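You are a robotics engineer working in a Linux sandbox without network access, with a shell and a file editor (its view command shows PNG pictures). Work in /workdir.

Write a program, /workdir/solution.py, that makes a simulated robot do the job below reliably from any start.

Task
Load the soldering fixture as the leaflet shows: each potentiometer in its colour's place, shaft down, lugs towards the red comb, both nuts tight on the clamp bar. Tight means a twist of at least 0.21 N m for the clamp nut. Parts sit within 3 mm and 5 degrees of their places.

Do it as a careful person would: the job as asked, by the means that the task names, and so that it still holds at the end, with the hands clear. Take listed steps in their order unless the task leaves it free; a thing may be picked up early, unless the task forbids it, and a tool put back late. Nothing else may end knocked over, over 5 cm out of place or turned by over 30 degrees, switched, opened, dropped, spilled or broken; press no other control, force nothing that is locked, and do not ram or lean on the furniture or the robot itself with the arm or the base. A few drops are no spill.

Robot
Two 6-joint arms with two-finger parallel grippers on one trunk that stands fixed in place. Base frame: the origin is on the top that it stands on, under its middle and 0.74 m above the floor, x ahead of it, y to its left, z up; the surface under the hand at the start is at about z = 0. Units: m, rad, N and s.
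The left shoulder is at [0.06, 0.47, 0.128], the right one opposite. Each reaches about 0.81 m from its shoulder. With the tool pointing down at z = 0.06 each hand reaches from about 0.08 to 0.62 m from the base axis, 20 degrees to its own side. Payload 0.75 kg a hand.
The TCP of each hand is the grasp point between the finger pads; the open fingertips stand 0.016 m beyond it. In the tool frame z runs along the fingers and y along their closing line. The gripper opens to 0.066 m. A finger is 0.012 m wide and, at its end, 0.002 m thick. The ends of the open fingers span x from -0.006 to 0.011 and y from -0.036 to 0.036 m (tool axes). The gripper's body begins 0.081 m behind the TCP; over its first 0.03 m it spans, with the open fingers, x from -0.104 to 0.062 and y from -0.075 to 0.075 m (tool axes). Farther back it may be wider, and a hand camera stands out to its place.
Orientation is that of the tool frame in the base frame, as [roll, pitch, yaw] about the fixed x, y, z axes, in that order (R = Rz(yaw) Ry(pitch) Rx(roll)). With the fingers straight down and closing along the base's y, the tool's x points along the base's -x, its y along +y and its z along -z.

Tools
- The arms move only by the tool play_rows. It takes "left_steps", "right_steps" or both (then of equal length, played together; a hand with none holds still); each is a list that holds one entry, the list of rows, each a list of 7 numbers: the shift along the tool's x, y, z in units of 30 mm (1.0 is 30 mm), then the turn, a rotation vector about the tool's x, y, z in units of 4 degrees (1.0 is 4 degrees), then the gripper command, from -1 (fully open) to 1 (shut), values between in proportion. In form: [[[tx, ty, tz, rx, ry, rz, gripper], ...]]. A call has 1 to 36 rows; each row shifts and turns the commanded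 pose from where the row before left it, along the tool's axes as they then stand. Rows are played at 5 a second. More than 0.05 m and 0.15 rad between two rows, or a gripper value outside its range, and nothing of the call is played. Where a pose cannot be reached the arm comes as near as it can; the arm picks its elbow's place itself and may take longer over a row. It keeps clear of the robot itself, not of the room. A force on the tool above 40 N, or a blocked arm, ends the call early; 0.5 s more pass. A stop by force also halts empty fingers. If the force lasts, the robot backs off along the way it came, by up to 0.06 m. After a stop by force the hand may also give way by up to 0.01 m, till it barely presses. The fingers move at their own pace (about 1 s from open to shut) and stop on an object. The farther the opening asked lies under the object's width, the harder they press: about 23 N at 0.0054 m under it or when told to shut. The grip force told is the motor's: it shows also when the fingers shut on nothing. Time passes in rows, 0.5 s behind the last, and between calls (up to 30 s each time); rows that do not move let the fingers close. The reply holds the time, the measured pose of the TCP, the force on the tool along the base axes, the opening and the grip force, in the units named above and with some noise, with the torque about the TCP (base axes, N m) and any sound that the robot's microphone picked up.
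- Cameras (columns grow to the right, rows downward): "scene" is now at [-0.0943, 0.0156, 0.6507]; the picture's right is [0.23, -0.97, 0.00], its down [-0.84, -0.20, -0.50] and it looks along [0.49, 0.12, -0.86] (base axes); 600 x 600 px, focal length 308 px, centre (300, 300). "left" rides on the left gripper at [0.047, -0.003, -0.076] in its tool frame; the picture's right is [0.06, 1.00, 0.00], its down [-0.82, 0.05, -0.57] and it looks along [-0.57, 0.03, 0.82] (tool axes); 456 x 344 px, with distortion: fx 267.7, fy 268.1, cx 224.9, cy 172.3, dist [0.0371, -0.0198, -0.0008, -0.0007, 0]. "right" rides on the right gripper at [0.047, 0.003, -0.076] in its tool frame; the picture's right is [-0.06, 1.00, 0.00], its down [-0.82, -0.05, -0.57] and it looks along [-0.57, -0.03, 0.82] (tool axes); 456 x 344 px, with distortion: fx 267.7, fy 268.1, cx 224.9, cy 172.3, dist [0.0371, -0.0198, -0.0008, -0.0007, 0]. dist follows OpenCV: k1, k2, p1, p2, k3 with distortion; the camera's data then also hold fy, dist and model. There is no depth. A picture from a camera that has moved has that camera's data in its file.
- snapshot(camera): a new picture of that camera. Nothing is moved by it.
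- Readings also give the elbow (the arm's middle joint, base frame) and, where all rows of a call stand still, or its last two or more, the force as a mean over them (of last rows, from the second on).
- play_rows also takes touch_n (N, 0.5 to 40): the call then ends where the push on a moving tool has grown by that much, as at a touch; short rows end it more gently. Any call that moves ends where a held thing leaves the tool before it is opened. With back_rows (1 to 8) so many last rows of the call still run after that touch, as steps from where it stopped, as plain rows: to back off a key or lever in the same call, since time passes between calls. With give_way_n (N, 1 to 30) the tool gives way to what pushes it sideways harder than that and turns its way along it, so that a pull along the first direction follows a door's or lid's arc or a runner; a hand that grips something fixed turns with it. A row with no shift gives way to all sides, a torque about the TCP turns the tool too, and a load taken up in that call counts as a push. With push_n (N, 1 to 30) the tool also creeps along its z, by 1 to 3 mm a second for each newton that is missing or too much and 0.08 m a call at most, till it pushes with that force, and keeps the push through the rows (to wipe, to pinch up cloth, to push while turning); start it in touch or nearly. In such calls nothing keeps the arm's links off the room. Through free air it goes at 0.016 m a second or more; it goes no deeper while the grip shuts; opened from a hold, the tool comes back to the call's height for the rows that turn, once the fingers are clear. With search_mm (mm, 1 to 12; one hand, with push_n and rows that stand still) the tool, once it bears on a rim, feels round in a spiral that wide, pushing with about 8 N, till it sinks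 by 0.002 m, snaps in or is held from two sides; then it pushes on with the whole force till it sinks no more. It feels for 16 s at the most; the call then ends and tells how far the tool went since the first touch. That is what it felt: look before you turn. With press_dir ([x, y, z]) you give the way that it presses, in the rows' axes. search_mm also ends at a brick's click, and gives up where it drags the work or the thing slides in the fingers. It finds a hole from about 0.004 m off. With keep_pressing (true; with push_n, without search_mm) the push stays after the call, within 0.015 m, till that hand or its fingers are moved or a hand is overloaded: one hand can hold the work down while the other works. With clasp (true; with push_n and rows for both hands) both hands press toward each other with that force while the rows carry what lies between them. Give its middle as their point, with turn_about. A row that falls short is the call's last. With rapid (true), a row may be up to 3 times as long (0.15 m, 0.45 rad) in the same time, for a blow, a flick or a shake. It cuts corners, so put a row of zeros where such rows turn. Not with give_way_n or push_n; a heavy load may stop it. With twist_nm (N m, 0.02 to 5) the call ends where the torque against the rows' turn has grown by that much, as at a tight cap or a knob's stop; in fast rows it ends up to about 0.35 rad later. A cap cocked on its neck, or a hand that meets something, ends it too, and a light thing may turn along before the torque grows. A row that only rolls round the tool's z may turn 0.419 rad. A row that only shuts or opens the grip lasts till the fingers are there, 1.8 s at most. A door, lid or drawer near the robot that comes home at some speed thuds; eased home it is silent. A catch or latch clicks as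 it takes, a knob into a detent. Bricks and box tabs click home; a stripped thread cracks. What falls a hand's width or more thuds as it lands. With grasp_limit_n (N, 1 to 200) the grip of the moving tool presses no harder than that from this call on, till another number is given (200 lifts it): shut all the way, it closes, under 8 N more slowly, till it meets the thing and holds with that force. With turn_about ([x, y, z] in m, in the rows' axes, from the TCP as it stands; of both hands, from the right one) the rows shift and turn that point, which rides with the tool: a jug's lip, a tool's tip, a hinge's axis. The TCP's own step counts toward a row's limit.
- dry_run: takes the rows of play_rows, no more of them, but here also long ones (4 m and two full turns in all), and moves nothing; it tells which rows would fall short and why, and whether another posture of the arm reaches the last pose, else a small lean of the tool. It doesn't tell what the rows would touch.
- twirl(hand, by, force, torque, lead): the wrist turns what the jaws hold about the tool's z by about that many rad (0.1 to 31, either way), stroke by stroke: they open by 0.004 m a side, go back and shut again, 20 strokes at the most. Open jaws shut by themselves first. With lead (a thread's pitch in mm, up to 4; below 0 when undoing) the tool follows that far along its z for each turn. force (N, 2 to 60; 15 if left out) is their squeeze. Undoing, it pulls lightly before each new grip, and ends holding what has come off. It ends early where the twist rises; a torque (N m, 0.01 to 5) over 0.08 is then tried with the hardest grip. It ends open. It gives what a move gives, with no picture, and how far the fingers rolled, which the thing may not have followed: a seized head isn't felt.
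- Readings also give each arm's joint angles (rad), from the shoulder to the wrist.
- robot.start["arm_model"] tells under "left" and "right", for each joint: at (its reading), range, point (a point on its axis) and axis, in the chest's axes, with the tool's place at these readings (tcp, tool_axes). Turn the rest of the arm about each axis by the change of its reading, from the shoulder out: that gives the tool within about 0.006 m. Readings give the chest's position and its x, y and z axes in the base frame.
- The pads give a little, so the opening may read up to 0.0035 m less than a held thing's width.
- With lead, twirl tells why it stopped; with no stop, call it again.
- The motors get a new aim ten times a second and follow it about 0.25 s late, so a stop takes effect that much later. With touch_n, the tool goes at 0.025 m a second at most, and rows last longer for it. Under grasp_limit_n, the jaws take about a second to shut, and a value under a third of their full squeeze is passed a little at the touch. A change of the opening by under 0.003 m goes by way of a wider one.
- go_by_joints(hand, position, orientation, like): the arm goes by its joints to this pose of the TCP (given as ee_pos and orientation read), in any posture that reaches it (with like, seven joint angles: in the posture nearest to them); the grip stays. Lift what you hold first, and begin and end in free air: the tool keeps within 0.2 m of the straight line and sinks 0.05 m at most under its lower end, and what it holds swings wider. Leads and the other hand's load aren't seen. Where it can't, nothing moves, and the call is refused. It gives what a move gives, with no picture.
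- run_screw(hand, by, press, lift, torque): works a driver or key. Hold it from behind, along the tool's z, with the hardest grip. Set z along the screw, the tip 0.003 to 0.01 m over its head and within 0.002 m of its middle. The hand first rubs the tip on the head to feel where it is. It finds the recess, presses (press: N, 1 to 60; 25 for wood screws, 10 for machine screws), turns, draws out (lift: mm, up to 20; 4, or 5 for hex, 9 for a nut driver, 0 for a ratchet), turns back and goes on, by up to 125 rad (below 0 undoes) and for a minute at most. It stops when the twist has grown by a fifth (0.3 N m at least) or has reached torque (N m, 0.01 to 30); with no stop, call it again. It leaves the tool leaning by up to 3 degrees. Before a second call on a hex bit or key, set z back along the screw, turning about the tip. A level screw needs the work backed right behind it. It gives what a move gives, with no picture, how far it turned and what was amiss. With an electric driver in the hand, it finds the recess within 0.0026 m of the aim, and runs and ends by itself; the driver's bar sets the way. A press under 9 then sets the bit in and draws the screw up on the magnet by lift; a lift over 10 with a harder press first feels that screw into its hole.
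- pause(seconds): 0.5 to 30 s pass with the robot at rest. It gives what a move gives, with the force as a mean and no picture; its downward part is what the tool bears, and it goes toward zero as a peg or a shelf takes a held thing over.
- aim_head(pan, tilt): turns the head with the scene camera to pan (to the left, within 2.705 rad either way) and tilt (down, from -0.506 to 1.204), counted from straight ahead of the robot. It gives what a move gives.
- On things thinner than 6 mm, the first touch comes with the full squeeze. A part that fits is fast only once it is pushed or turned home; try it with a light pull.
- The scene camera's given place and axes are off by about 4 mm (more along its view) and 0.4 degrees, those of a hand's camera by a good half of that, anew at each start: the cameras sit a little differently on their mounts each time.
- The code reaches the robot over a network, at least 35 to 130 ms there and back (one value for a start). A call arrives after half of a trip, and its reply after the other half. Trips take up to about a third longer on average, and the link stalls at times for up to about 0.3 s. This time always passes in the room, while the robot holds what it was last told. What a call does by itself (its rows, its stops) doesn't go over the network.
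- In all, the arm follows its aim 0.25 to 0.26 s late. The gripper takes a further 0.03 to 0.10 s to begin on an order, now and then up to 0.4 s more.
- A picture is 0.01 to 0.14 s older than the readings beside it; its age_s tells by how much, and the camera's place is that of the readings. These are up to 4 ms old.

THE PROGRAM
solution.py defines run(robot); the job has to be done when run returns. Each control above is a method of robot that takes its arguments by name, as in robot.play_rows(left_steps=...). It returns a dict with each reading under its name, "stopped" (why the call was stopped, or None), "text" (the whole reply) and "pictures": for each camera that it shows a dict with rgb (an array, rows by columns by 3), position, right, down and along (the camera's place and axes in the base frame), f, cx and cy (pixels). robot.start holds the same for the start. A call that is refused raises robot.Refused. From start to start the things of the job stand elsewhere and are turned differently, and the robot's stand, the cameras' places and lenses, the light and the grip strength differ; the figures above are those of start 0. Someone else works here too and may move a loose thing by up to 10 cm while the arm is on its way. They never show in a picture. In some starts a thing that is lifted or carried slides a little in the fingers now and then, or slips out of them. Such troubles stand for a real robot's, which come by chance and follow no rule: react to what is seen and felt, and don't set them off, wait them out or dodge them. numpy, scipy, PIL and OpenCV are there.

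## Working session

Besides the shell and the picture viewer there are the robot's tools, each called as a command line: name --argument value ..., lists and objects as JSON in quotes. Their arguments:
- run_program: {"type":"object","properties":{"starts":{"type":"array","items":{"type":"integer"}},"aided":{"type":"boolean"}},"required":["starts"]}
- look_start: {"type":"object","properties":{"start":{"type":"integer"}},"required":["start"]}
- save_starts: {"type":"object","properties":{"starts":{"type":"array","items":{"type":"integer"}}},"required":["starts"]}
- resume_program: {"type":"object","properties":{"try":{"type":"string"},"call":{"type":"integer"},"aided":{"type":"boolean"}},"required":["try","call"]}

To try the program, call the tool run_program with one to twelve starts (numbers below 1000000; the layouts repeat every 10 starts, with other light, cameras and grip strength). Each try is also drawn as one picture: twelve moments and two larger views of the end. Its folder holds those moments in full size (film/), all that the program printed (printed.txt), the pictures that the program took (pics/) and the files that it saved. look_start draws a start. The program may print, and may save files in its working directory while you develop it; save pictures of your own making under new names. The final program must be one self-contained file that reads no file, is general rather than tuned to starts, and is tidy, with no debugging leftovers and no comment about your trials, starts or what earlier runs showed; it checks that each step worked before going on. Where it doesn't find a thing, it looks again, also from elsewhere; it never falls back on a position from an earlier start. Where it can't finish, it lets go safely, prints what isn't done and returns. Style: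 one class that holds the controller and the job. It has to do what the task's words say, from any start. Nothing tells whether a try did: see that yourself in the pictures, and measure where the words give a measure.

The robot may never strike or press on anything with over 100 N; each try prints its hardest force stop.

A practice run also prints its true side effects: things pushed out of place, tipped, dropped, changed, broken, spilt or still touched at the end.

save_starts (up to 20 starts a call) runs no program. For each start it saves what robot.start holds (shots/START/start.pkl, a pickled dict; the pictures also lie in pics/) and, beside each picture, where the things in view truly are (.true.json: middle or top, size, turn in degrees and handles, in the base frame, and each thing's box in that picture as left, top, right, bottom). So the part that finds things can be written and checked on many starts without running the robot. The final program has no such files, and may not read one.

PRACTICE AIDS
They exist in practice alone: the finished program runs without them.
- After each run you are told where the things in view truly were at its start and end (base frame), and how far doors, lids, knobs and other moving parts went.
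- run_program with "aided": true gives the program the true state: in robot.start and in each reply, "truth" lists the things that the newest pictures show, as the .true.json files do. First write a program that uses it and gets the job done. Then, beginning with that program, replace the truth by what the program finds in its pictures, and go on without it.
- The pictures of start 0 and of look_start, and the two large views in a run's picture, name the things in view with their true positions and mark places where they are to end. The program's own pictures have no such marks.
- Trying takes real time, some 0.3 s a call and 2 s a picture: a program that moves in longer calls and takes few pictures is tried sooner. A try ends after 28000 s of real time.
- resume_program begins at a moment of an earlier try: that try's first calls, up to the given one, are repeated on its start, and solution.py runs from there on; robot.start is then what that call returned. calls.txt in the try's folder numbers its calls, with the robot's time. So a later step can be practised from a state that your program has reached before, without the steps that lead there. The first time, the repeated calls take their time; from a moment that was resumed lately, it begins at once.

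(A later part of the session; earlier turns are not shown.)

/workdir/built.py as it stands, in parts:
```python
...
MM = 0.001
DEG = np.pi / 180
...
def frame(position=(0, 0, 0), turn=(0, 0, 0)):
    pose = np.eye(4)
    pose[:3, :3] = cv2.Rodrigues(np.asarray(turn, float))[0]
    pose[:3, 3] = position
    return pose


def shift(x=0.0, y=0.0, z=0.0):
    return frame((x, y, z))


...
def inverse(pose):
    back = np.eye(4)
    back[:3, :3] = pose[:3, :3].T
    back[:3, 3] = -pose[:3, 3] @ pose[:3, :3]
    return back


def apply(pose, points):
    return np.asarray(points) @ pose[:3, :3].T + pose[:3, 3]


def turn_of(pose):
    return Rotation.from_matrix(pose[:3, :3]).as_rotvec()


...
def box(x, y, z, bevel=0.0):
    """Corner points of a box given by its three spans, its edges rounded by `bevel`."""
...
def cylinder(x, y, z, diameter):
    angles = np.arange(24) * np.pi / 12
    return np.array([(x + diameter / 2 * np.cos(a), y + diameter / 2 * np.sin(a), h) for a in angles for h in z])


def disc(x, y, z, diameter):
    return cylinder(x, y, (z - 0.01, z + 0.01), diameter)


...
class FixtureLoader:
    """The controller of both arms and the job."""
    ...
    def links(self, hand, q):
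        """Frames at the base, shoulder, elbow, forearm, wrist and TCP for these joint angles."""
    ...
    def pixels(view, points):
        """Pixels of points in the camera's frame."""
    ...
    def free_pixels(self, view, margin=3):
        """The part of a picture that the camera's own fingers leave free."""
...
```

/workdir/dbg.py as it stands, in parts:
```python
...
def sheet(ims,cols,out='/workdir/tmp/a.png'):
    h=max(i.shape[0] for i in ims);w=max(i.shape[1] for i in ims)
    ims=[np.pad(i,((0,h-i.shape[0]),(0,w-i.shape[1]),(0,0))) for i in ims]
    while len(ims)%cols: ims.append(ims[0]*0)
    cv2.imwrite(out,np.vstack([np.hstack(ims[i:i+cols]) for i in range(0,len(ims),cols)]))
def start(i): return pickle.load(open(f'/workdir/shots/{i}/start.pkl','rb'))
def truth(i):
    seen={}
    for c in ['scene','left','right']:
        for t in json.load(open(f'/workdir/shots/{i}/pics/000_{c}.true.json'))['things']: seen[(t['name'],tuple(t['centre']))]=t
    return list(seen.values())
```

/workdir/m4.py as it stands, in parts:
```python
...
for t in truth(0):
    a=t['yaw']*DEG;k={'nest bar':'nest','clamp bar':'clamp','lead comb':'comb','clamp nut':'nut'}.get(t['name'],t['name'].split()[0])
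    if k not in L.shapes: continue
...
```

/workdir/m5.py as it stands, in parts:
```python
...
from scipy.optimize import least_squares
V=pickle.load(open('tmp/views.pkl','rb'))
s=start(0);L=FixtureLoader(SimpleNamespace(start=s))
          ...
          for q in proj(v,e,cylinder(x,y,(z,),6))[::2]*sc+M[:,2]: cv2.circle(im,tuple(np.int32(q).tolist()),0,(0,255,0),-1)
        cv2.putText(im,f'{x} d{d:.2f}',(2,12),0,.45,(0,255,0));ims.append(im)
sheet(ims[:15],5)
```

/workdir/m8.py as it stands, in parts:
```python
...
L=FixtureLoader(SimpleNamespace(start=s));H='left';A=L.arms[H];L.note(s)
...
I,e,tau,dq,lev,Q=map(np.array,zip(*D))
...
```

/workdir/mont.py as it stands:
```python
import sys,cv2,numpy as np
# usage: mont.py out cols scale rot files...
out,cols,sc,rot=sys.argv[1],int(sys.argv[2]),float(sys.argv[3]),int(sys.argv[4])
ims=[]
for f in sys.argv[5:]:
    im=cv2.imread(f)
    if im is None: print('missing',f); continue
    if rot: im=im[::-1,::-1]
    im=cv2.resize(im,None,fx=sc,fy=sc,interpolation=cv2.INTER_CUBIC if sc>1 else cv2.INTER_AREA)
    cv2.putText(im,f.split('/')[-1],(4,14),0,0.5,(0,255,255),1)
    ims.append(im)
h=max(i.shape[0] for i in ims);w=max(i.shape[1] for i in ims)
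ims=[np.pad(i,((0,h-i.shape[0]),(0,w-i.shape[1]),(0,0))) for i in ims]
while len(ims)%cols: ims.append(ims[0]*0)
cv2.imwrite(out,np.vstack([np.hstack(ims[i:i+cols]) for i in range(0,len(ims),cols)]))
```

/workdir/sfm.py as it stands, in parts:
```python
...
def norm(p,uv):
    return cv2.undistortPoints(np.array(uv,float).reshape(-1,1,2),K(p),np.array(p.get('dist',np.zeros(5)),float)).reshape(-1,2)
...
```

```bash
cd /workdir; cat >> m8.py <<'EOF'
print('cartesian (radial,tangential,z | rot)')
for k in range(len(I)):
    if I[k]<=78 and (I[k]%2==0 or I[k]>50):
        T=L.links(H,Q[k])[-1];C=L.links(H,Q[k]-e[k])[-1];B=L.links(H,Q[k])[0][:3,:3]
        print(I[k],(T-C)[:3,3]@B*1e3,turn_of(T@inverse(C))@B*1e3,e[k]*1e3)
EOF
python3 m8.py | sed -n '/cartesian/,$p'
```

```text
cartesian (radial,tangential,z | rot)
0 [-5.26  1.28 -4.89] [-0.29 19.19  4.33] [ 3.24  1.79 15.07 -0.35  2.34 -0.96]
2 [-3.01 -2.44 -5.95] [ 1.88 14.57 -0.01] [-6.77  7.12 10.86  2.03 -3.41 -7.54]
4 [-3.57 -1.68 -6.51] [-2.52 11.61 -0.93] [-2.83  4.38 16.97 -2.73 -9.73 -0.83]
6 [-4.36 -3.74 -5.47] [-0.46 11.71 -2.23] [-8.76  0.59 18.84 -0.46 -7.73 -6.34]
8 [ -2.16   1.5  -14.42] [ 4.   41.33  0.45] [ 1.7  37.03 -3.39  4.28  7.7  -0.38]
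10 [ -1.16   0.93 -14.54] [ 4.73 42.93  0.82] [-0.02 41.02 -9.12  5.06 11.03 -2.78]
12 [ -1.85   1.2  -15.89] [ 3.94 43.37 -0.28] [ 0.99 41.05 -4.15  4.23  6.48 -0.35]
14 [-3.05 -1.4  -5.49] [-1.12 13.74  1.2 ] [-2.81  5.92 10.98 -1.21 -3.15 -3.56]
16 [-4.21 -1.22 -5.13] [-2.31 14.49  2.2 ] [-1.8   2.46 14.93 -2.53 -2.91 -3.03]
18 [-4.25 -1.11 -4.8 ] [-0.76 13.11  1.73] [-2.3   1.1  15.75 -0.85 -3.75 -3.69]
20 [ -1.27   1.86 -15.92] [ 2.61 43.22 -2.09] [ 3.19 42.8  -6.77  2.84  7.18  4.19]
22 [ -2.03   2.54 -14.9 ] [ 1.88 43.66 -0.92] [ 5.21 39.44 -5.1   2.05  9.33  5.33]
24 [ -2.33   2.18 -15.06] [-0.95 41.91 -2.37] [ 5.65 37.8  -2.13 -0.92  6.27  8.35]
26 [-4.55 -1.84 -5.81] [-3.64 17.82 -1.06] [-2.68  4.31 14.63 -3.92 -1.12 -0.13]
28 [-5.03 -2.29 -6.52] [-2.67 16.46 -3.38] [-4.24  3.   19.19 -2.85 -5.73  0.25]
30 [-4.95 -0.87 -5.36] [-1.16 15.69 -0.25] [-1.53  1.22 17.59 -1.25 -3.11 -0.81]
32 [ -2.12   3.09 -15.55] [ 1.85 42.34 -6.47] [ 6.46 39.28 -2.71  2.18  5.78 12.08]
34 [ -1.98   2.17 -15.83] [ 5.78 40.83  0.44] [ 2.45 38.88 -1.21  6.2   3.16 -0.37]
36 [ -1.48   0.7  -14.82] [ 4.04 41.7  -1.43] [-0.27 39.73 -6.02  4.38  7.99 -0.53]
38 [-4.82 -1.62 -5.7 ] [-0.95 15.74  1.32] [-3.42  2.04 17.56 -1.03 -3.86 -4.35]
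40 [-4.46 -2.64 -4.47] [ 0.68 13.05 -4.45] [-6.69 -0.05 16.28  0.76 -3.18 -2.53]
42 [-3.94 -1.99 -4.87] [ 3.08 14.33 -2.49] [-6.26  2.81 13.43  3.33 -1.92 -5.03]
44 [ -1.98   1.36 -15.91] [ 3.56 41.16 -5.3 ] [ 1.52 39.31 -1.59  3.93  3.45  5.3 ]
46 [ -2.02   0.58 -15.62] [ 6.92 40.72 -5.06] [-1.99 38.74 -1.54  7.55  3.51  0.14]
48 [ -2.65   1.55 -16.8 ] [ 4.37 43.28 -2.24] [ 1.59 40.01  0.86  4.76  2.4   1.97]
50 [ -3.08   1.35 -16.6 ] [ 4.02 41.61 -1.82] [ 1.28 37.45  4.03  4.38  0.13  1.38]
51 [-5.48 -1.67 -6.03] [-1.95 12.44 -3.22] [ -3.05  -1.19  24.03  -1.98 -10.42   0.76]
52 [-4.9  -1.54 -6.28] [ 0.73 12.83 -4.67] [-4.01  1.14 21.41  0.91 -9.72  0.09]
53 [-4.75 -2.05 -6.03] [-0.09 12.05 -4.21] [-4.82  0.75 21.05 -0.   -9.75 -0.81]
54 [-4.77 -2.58 -6.5 ] [-0.86 12.44 -3.8 ] [ -5.69   1.56  21.51  -0.87 -10.6   -1.77]
55 [-4.6  -2.12 -6.55] [-2.09 11.13 -2.04] [ -4.01   1.36  21.94  -2.19 -12.14  -1.38]
56 [-4.65 -1.97 -6.7 ] [ 0.23 12.82 -3.27] [ -4.75   2.42  20.93   0.31 -10.5   -1.85]
57 [-3.99 -1.53 -6.48] [ 0.59 10.7  -2.28] [ -3.87   2.86  19.39   0.69 -11.51  -2.15]
58 [-3.82 -2.02 -6.25] [-0.86  9.72 -1.51] [ -4.32   2.45  19.13  -0.91 -11.79  -2.76]
59 [-3.79 -2.49 -6.18] [-1.33  9.26 -2.18] [ -5.2    2.16  19.32  -1.41 -12.15  -2.79]
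60 [-3.71 -1.54 -5.94] [-2.7   8.28 -0.27] [ -2.32   1.51  19.39  -2.84 -12.59  -1.27]
61 [-4.99 -0.97 -5.82] [ 3.82 16.98 -2.37] [-4.07  2.87 17.35  4.05 -3.14 -3.39]
62 [-4.56 -1.58 -5.68] [ 2.96 16.33 -1.99] [-5.07  3.58 15.67  3.05 -2.79 -4.38]
63 [-4.47 -2.04 -5.53] [ 2.19 15.45 -1.49] [-5.76  3.1  15.84  2.18 -3.33 -5.24]
64 [ -2.59   1.19 -17.66] [ 3.87 45.1   0.76] [ 1.   42.64 -0.08  4.11  2.57 -1.34]
65 [ -3.41   0.68 -17.87] [ 4.46 39.23  1.14] [-0.47 36.91  9.4   4.77 -7.03 -3.6 ]
66 [ -3.42   0.99 -17.92] [ 5.29 40.3   0.95] [-0.14 37.57  8.58  5.67 -5.8  -3.41]
67 [ -3.2    0.62 -16.48] [ 6.04 38.24  0.49] [-1.4  35.01  7.22  6.46 -3.94 -4.48]
68 [ -3.28   0.47 -16.61] [ 3.05 39.93  2.08] [-0.29 35.95  6.28  3.2  -2.26 -3.65]
69 [ -3.37   1.05 -16.66] [ 3.94 40.71  1.67] [ 0.67 36.21  6.09  4.19 -1.57 -2.67]
70 [ -3.01   0.73 -16.57] [ 0.96 39.75  1.48] [ 1.3  36.56  5.19  1.   -1.99 -0.59]
71 [ -2.64   1.02 -16.7 ] [ 0.28 38.71  1.96] [ 2.33 37.18  4.68  0.27 -3.15  0.24]
72 [ -2.64   1.66 -16.75] [ 0.48 39.75  1.97] [ 3.78 37.86  3.82  0.49 -1.94  1.61]
73 [ -2.62   2.19 -16.79] [ 1.33 40.76  1.52] [ 4.63 38.58  2.91  1.42 -0.74  2.54]
74 [ -2.64   1.97 -16.9 ] [ 2.38 41.61 -1.44] [ 3.58 39.18  2.44  2.62 -0.01  3.98]
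75 [ -2.63   2.5  -16.76] [ 3.23 42.2  -1.89] [ 4.42 39.35  1.68  3.55  1.16  4.92]
76 [ -2.62   2.52 -16.68] [ 4.17 42.76 -1.98] [ 4.02 39.61  1.01  4.55  2.14  4.22]
78 [-2.84  0.92 -7.33] [ 2.16 13.68  4.59] [ 1.09  1.91 21.9   1.97 -9.86 -4.31]
```

```bash
cd /workdir; cat > m9.py <<'EOF'
from dbg import *
V=pickle.load(open('tmp/views.pkl','rb'))
L=FixtureLoader(SimpleNamespace(start=start(0)))
items=[]
for rgb,f,c,lens,e in V:
    v=SimpleNamespace(focal=f,centre=c,lens=lens,camera='left',rgb=rgb)
    free=L.free_pixels(v,8)
    for t in truth(0):
        if 'potent' not in t['name'] and t['name']!='clamp nut': continue
        P=frame((*t['centre'][:2],0),(0,0,t['yaw']*DEG))@shift(y=0.006 if 'pot' in t['name'] else 0)
        p=apply(inverse(e)@P,np.array([0,-.003,.018]));m=L.pixels(v,p)
        if p[2]<0.03 or not(15<m[0]<440 and 15<m[1]<330) or not free[int(m[1]),int(m[0])]: continue
        items.append((np.linalg.norm(p),v,e,P,m,t['name']))
items.sort(key=lambda x:x[0]);ims=[]
for d,v,e,P,m,n in [i for i in items if 'pot' in i[5]][:8]+[i for i in items if 'nut' in i[5]][:2]:
    R=0.028/d*268;sc=190/R
    M=np.array([[sc,0,190-sc*m[0]],[0,sc,190-sc*m[1]]]);im=cv2.warpAffine((255*(v.rgb/255)**.6).astype(np.uint8)[...,::-1],M,(380,380),flags=2)
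    def poly(pts,col):
        q=L.pixels(v,apply(inverse(e)@P,pts*MM))*sc+M[:,2];cv2.polylines(im,[cv2.convexHull(np.int32(q))],True,col,1)
    if 'pot' in n:
        poly(box((-8,8),(-8,8),(20,32),1.5),(0,255,255));poly(cylinder(0,0,(0,20),6),(0,0,255));poly(disc(0,0,32,10),(0,0,255));poly(box((-6.5,6.5),(-14,-8),(20,21.5)),(255,0,255));poly(box((-6,6),(-20,-14),(20,21.5)),(255,255,0))
    else: poly(cylinder(0,0,(3,15),29.5),(0,255,255));poly(disc(0,0,15,6),(0,0,255))
    cv2.putText(im,f'd{d:.2f}',(2,12),0,.45,(0,255,0));ims.append(im[::-1,::-1])
sheet(ims,5)
EOF
python3 m9.py; python3 mont.py tmp/b.png 2 2 1 runs/003_start0/{pot1,pot2,nut1,nut2}.png
```

```text
(no output)
```

View /workdir/tmp/a.png

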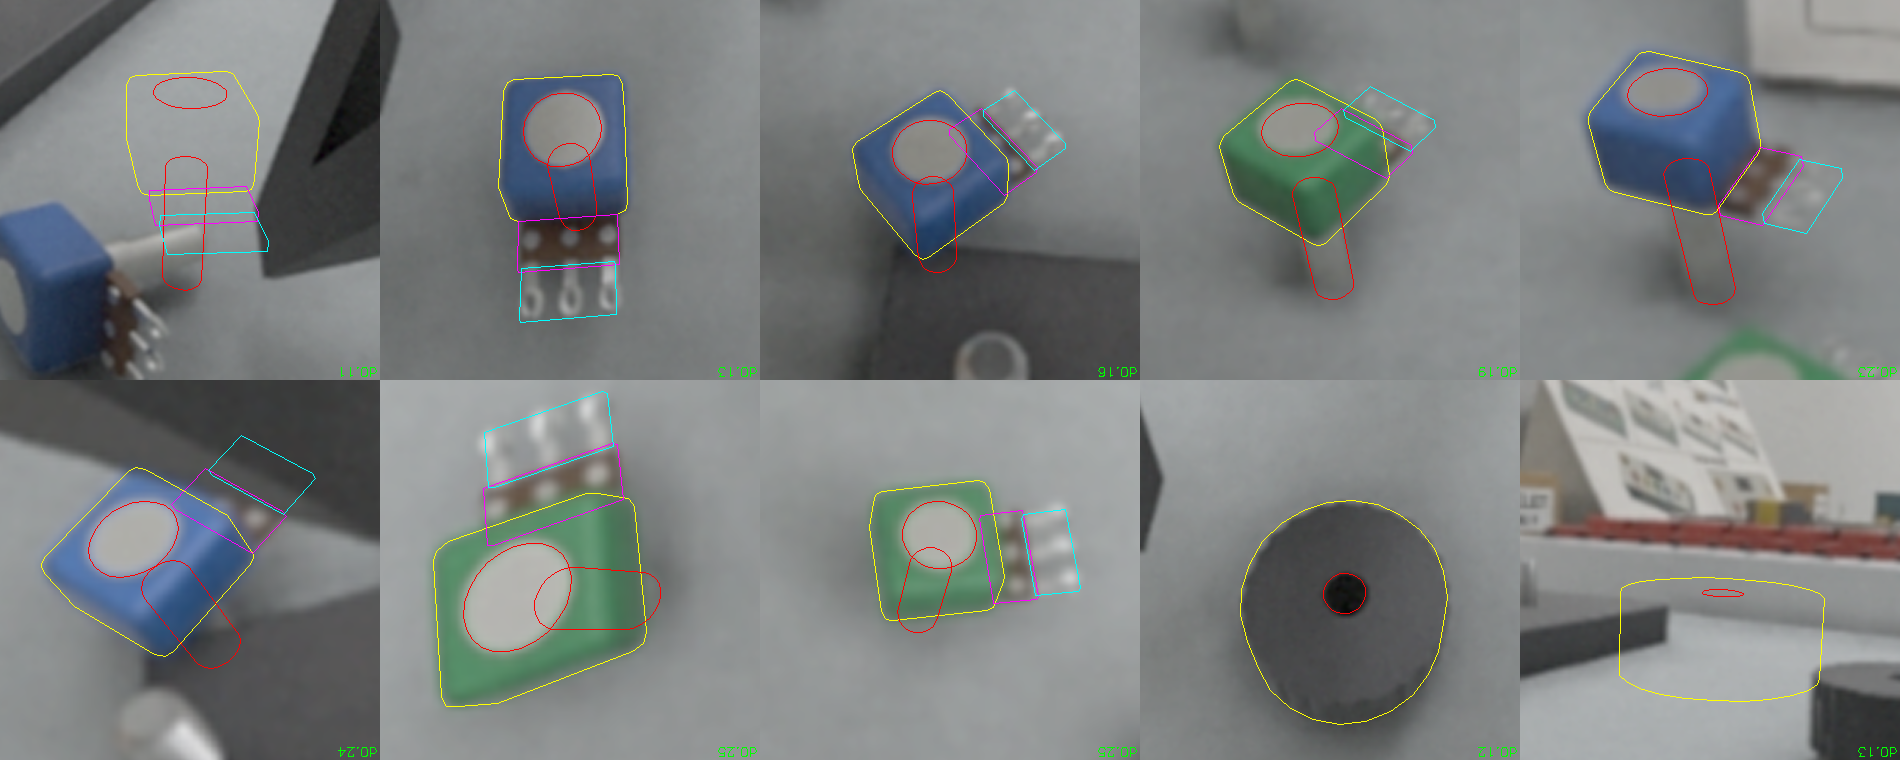

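View /workdir/tmp/b.png

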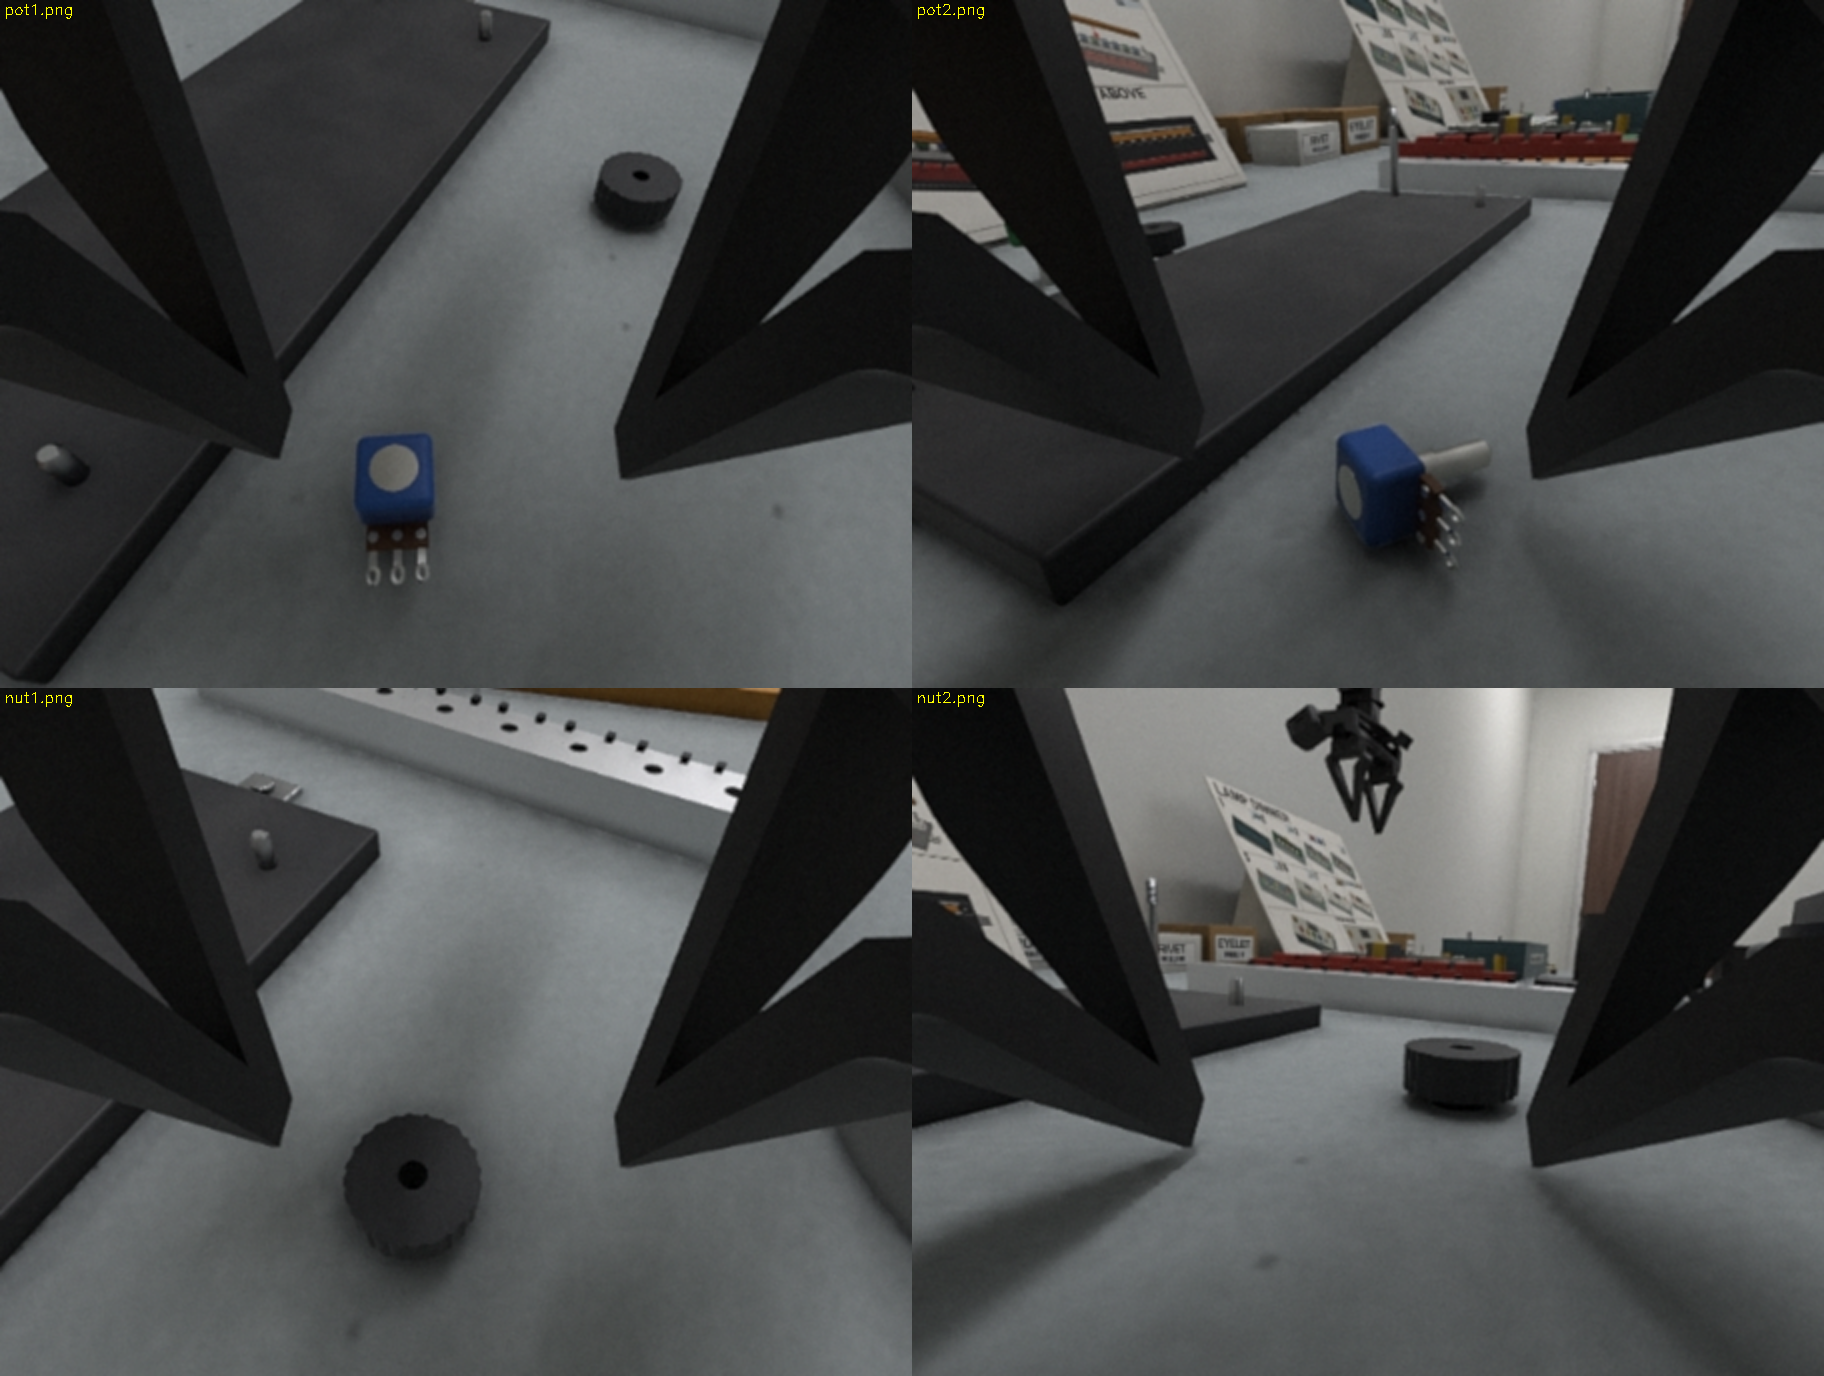

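```bash
cd /workdir; grep -n -i -e block -e stop runs/003_start0/printed.txt | head; sed -n 26,38p runs/003_start0/calls.txt | cut -c1-220; cat > m10.py <<'EOF'
from dbg import *
V=pickle.load(open('tmp/views.pkl','rb'))
L=FixtureLoader(SimpleNamespace(start=start(0)))
P=frame((0.2985,0.130,0),(0,0,-np.pi/2));ims=[]
for rgb,f,c,lens,e in [V[k] for k in (-7,-5,-3,-1)]:
    v=SimpleNamespace(focal=f,centre=c,lens=lens,camera='left',rgb=rgb)
    im=cv2.resize((255*(v.rgb/255)**.6).astype(np.uint8)[...,::-1],None,fx=2,fy=2,interpolation=2)
    pts=np.vstack([apply(P,L.shapes['plate'].at),apply(P,np.array([(x,0,z) for x in(-142,142) for z in range(10,70)])*MM),apply(frame((.205,-.105,0),(0,0,-4*DEG)),L.shapes['nest'].at),apply(frame((.138,.082,0)),L.shapes['nut'].at)])
    p=apply(inverse(e),pts);p=p[p[:,2]>.02]
    for q in L.pixels(v,p)[::2]: cv2.circle(im,tuple(np.int32(q*2+.5).tolist()),0,(0,0,255),-1)
    ims.append(im[::-1,::-1])
sheet(ims,2)
EOF
python3 m10.py
```

```text
3:taken dict_keys(['stopped', 'text', 'taken', 'pictures'])
14:go [0.3035 0.0453 0.0457] [0.3007, 0.0286, 0.0546] 17.1 stopped (left hand): the force on the tool passed its limit at 51 N (the readings are from after the stop); the commanded pose is now the measured one
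16:go [0.1438 0.2693 0.0331] [0.1785, 0.2592, 0.0296] 20.6 stopped (left hand): the arm was blocked (upper arm on something outside); the commanded pose is now the measured one
60:stops so far: 2, the hardest at 51 N
26 20.6 s go_by_joints
27 20.6 s snapshot
28 22.5 s go_by_joints
29 22.5 s snapshot
30 24.8 s go_by_joints
31 24.8 s snapshot
32 27.7 s go_by_joints
33 29.6 s go_by_joints
34 29.6 s snapshot
35 30.9 s go_by_joints
36 30.9 s snapshot
37 31.9 s go_by_joints
38 32.0 s snapshot
```

View /workdir/tmp/a.png

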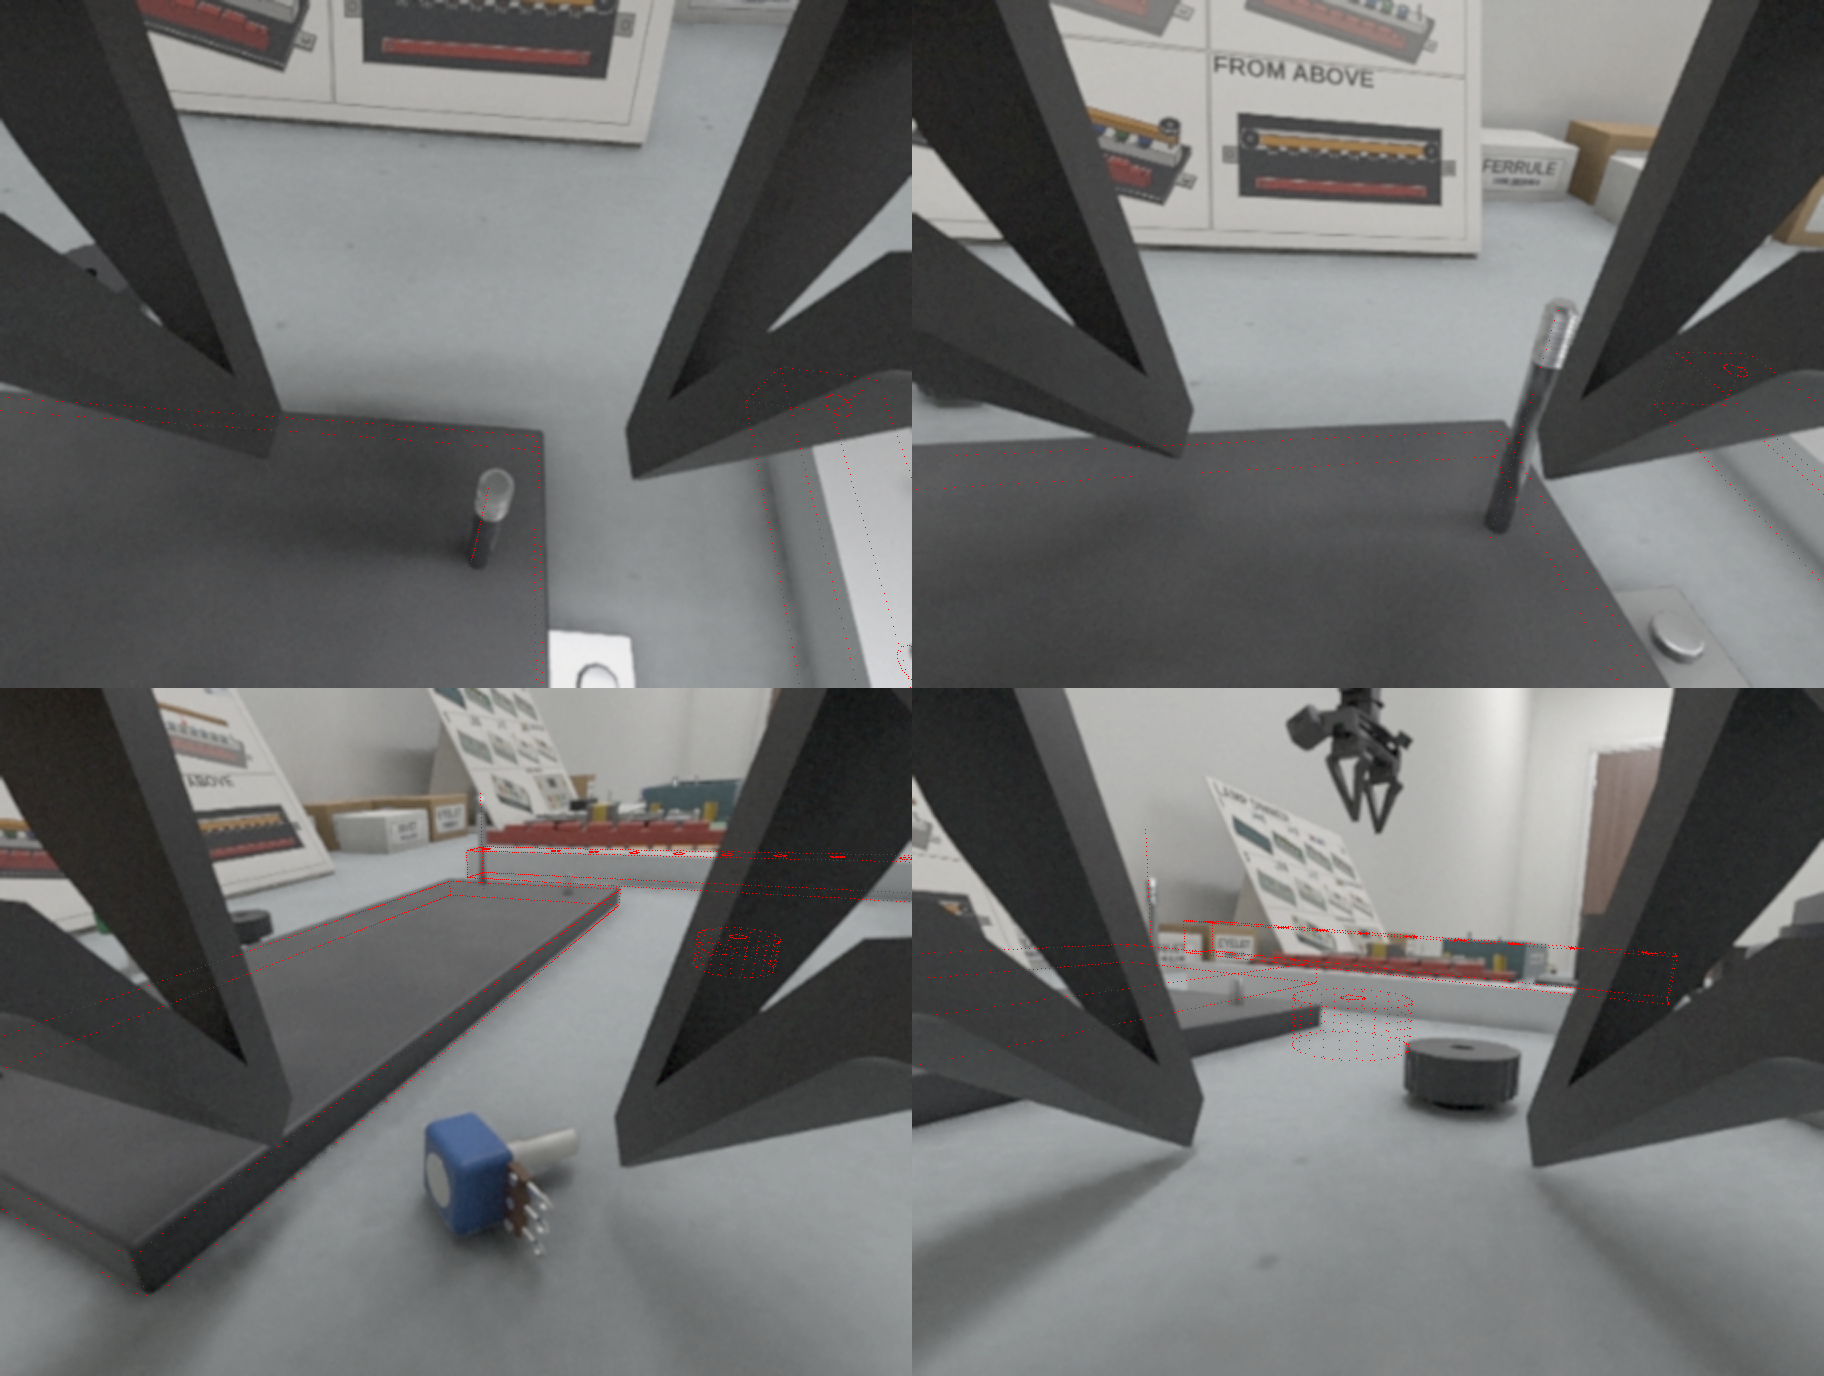

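```bash
cd /workdir; python3 - <<'EOF'
from dbg import *
for i in range(10):
    for t in truth(i):
        if t['name'] in('fixture leaflet','potentiometer rack','dimmer board') or t['tilt']: print(i,t)
print({t['name'] for i in range(10) for t in truth(i)})
ims=[cv2.resize(start(i)['pictures']['scene']['rgb'][100:420,60:540,::-1],None,fx=1.3,fy=1.3,interpolation=2) for i in (1,2,3,4,5,6,7,8,9)]
sheet(ims,3)
EOF
```

```text
3 {'name': 'green potentiometer', 'centre': [0.308, 0.35, 0.02], 'size': [0.016, 0.028, 0.032], 'yaw': 99.0, 'tilt': 5, 'foot_top_z': [0.003, 0.037]}
4 {'name': 'green potentiometer', 'centre': [0.344, 0.346, 0.016], 'size': [0.016, 0.028, 0.032], 'yaw': -176.0, 'tilt': 180, 'foot_top_z': [0.0, 0.032]}
5 {'name': 'potentiometer rack', 'centre': [0.338, 0.405, 0.012], 'size': [0.104, 0.2, 0.024], 'yaw': -90.0, 'tilt': 0, 'foot_top_z': [0.0, 0.024]}
5 {'name': 'fixture leaflet', 'centre': [0.626, 0.146, 0.133], 'size': [0.42, 0.193, 0.265], 'yaw': -91.0, 'tilt': 0, 'foot_top_z': [0.0, 0.265], 'box': [219, 204, 459, 350]}
5 {'name': 'dimmer board', 'centre': [0.358, -0.365, 0.029], 'size': [0.25, 0.092, 0.029], 'yaw': 0.0, 'tilt': 0, 'foot_top_z': [0.014, 0.043], 'box': [-10, 95, 33, 180]}
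6 {'name': 'potentiometer rack', 'centre': [0.338, 0.405, 0.012], 'size': [0.104, 0.2, 0.024], 'yaw': -90.0, 'tilt': 0, 'foot_top_z': [0.0, 0.024]}
6 {'name': 'fixture leaflet', 'centre': [0.598, 0.134, 0.133], 'size': [0.42, 0.193, 0.265], 'yaw': -87.0, 'tilt': 0, 'foot_top_z': [0.0, 0.265], 'box': [207, 184, 459, 350]}
6 {'name': 'dimmer board', 'centre': [0.358, -0.365, 0.029], 'size': [0.25, 0.092, 0.029], 'yaw': 0.0, 'tilt': 0, 'foot_top_z': [0.014, 0.043], 'box': [-10, 110, 19, 162]}
{'thumb nut', 'fixture leaflet', 'dimmer board', 'blue potentiometer', 'potentiometer rack', 'spacer', 'green potentiometer', 'nest bar', 'lead comb', 'clamp nut', 'clamp bar'}
```

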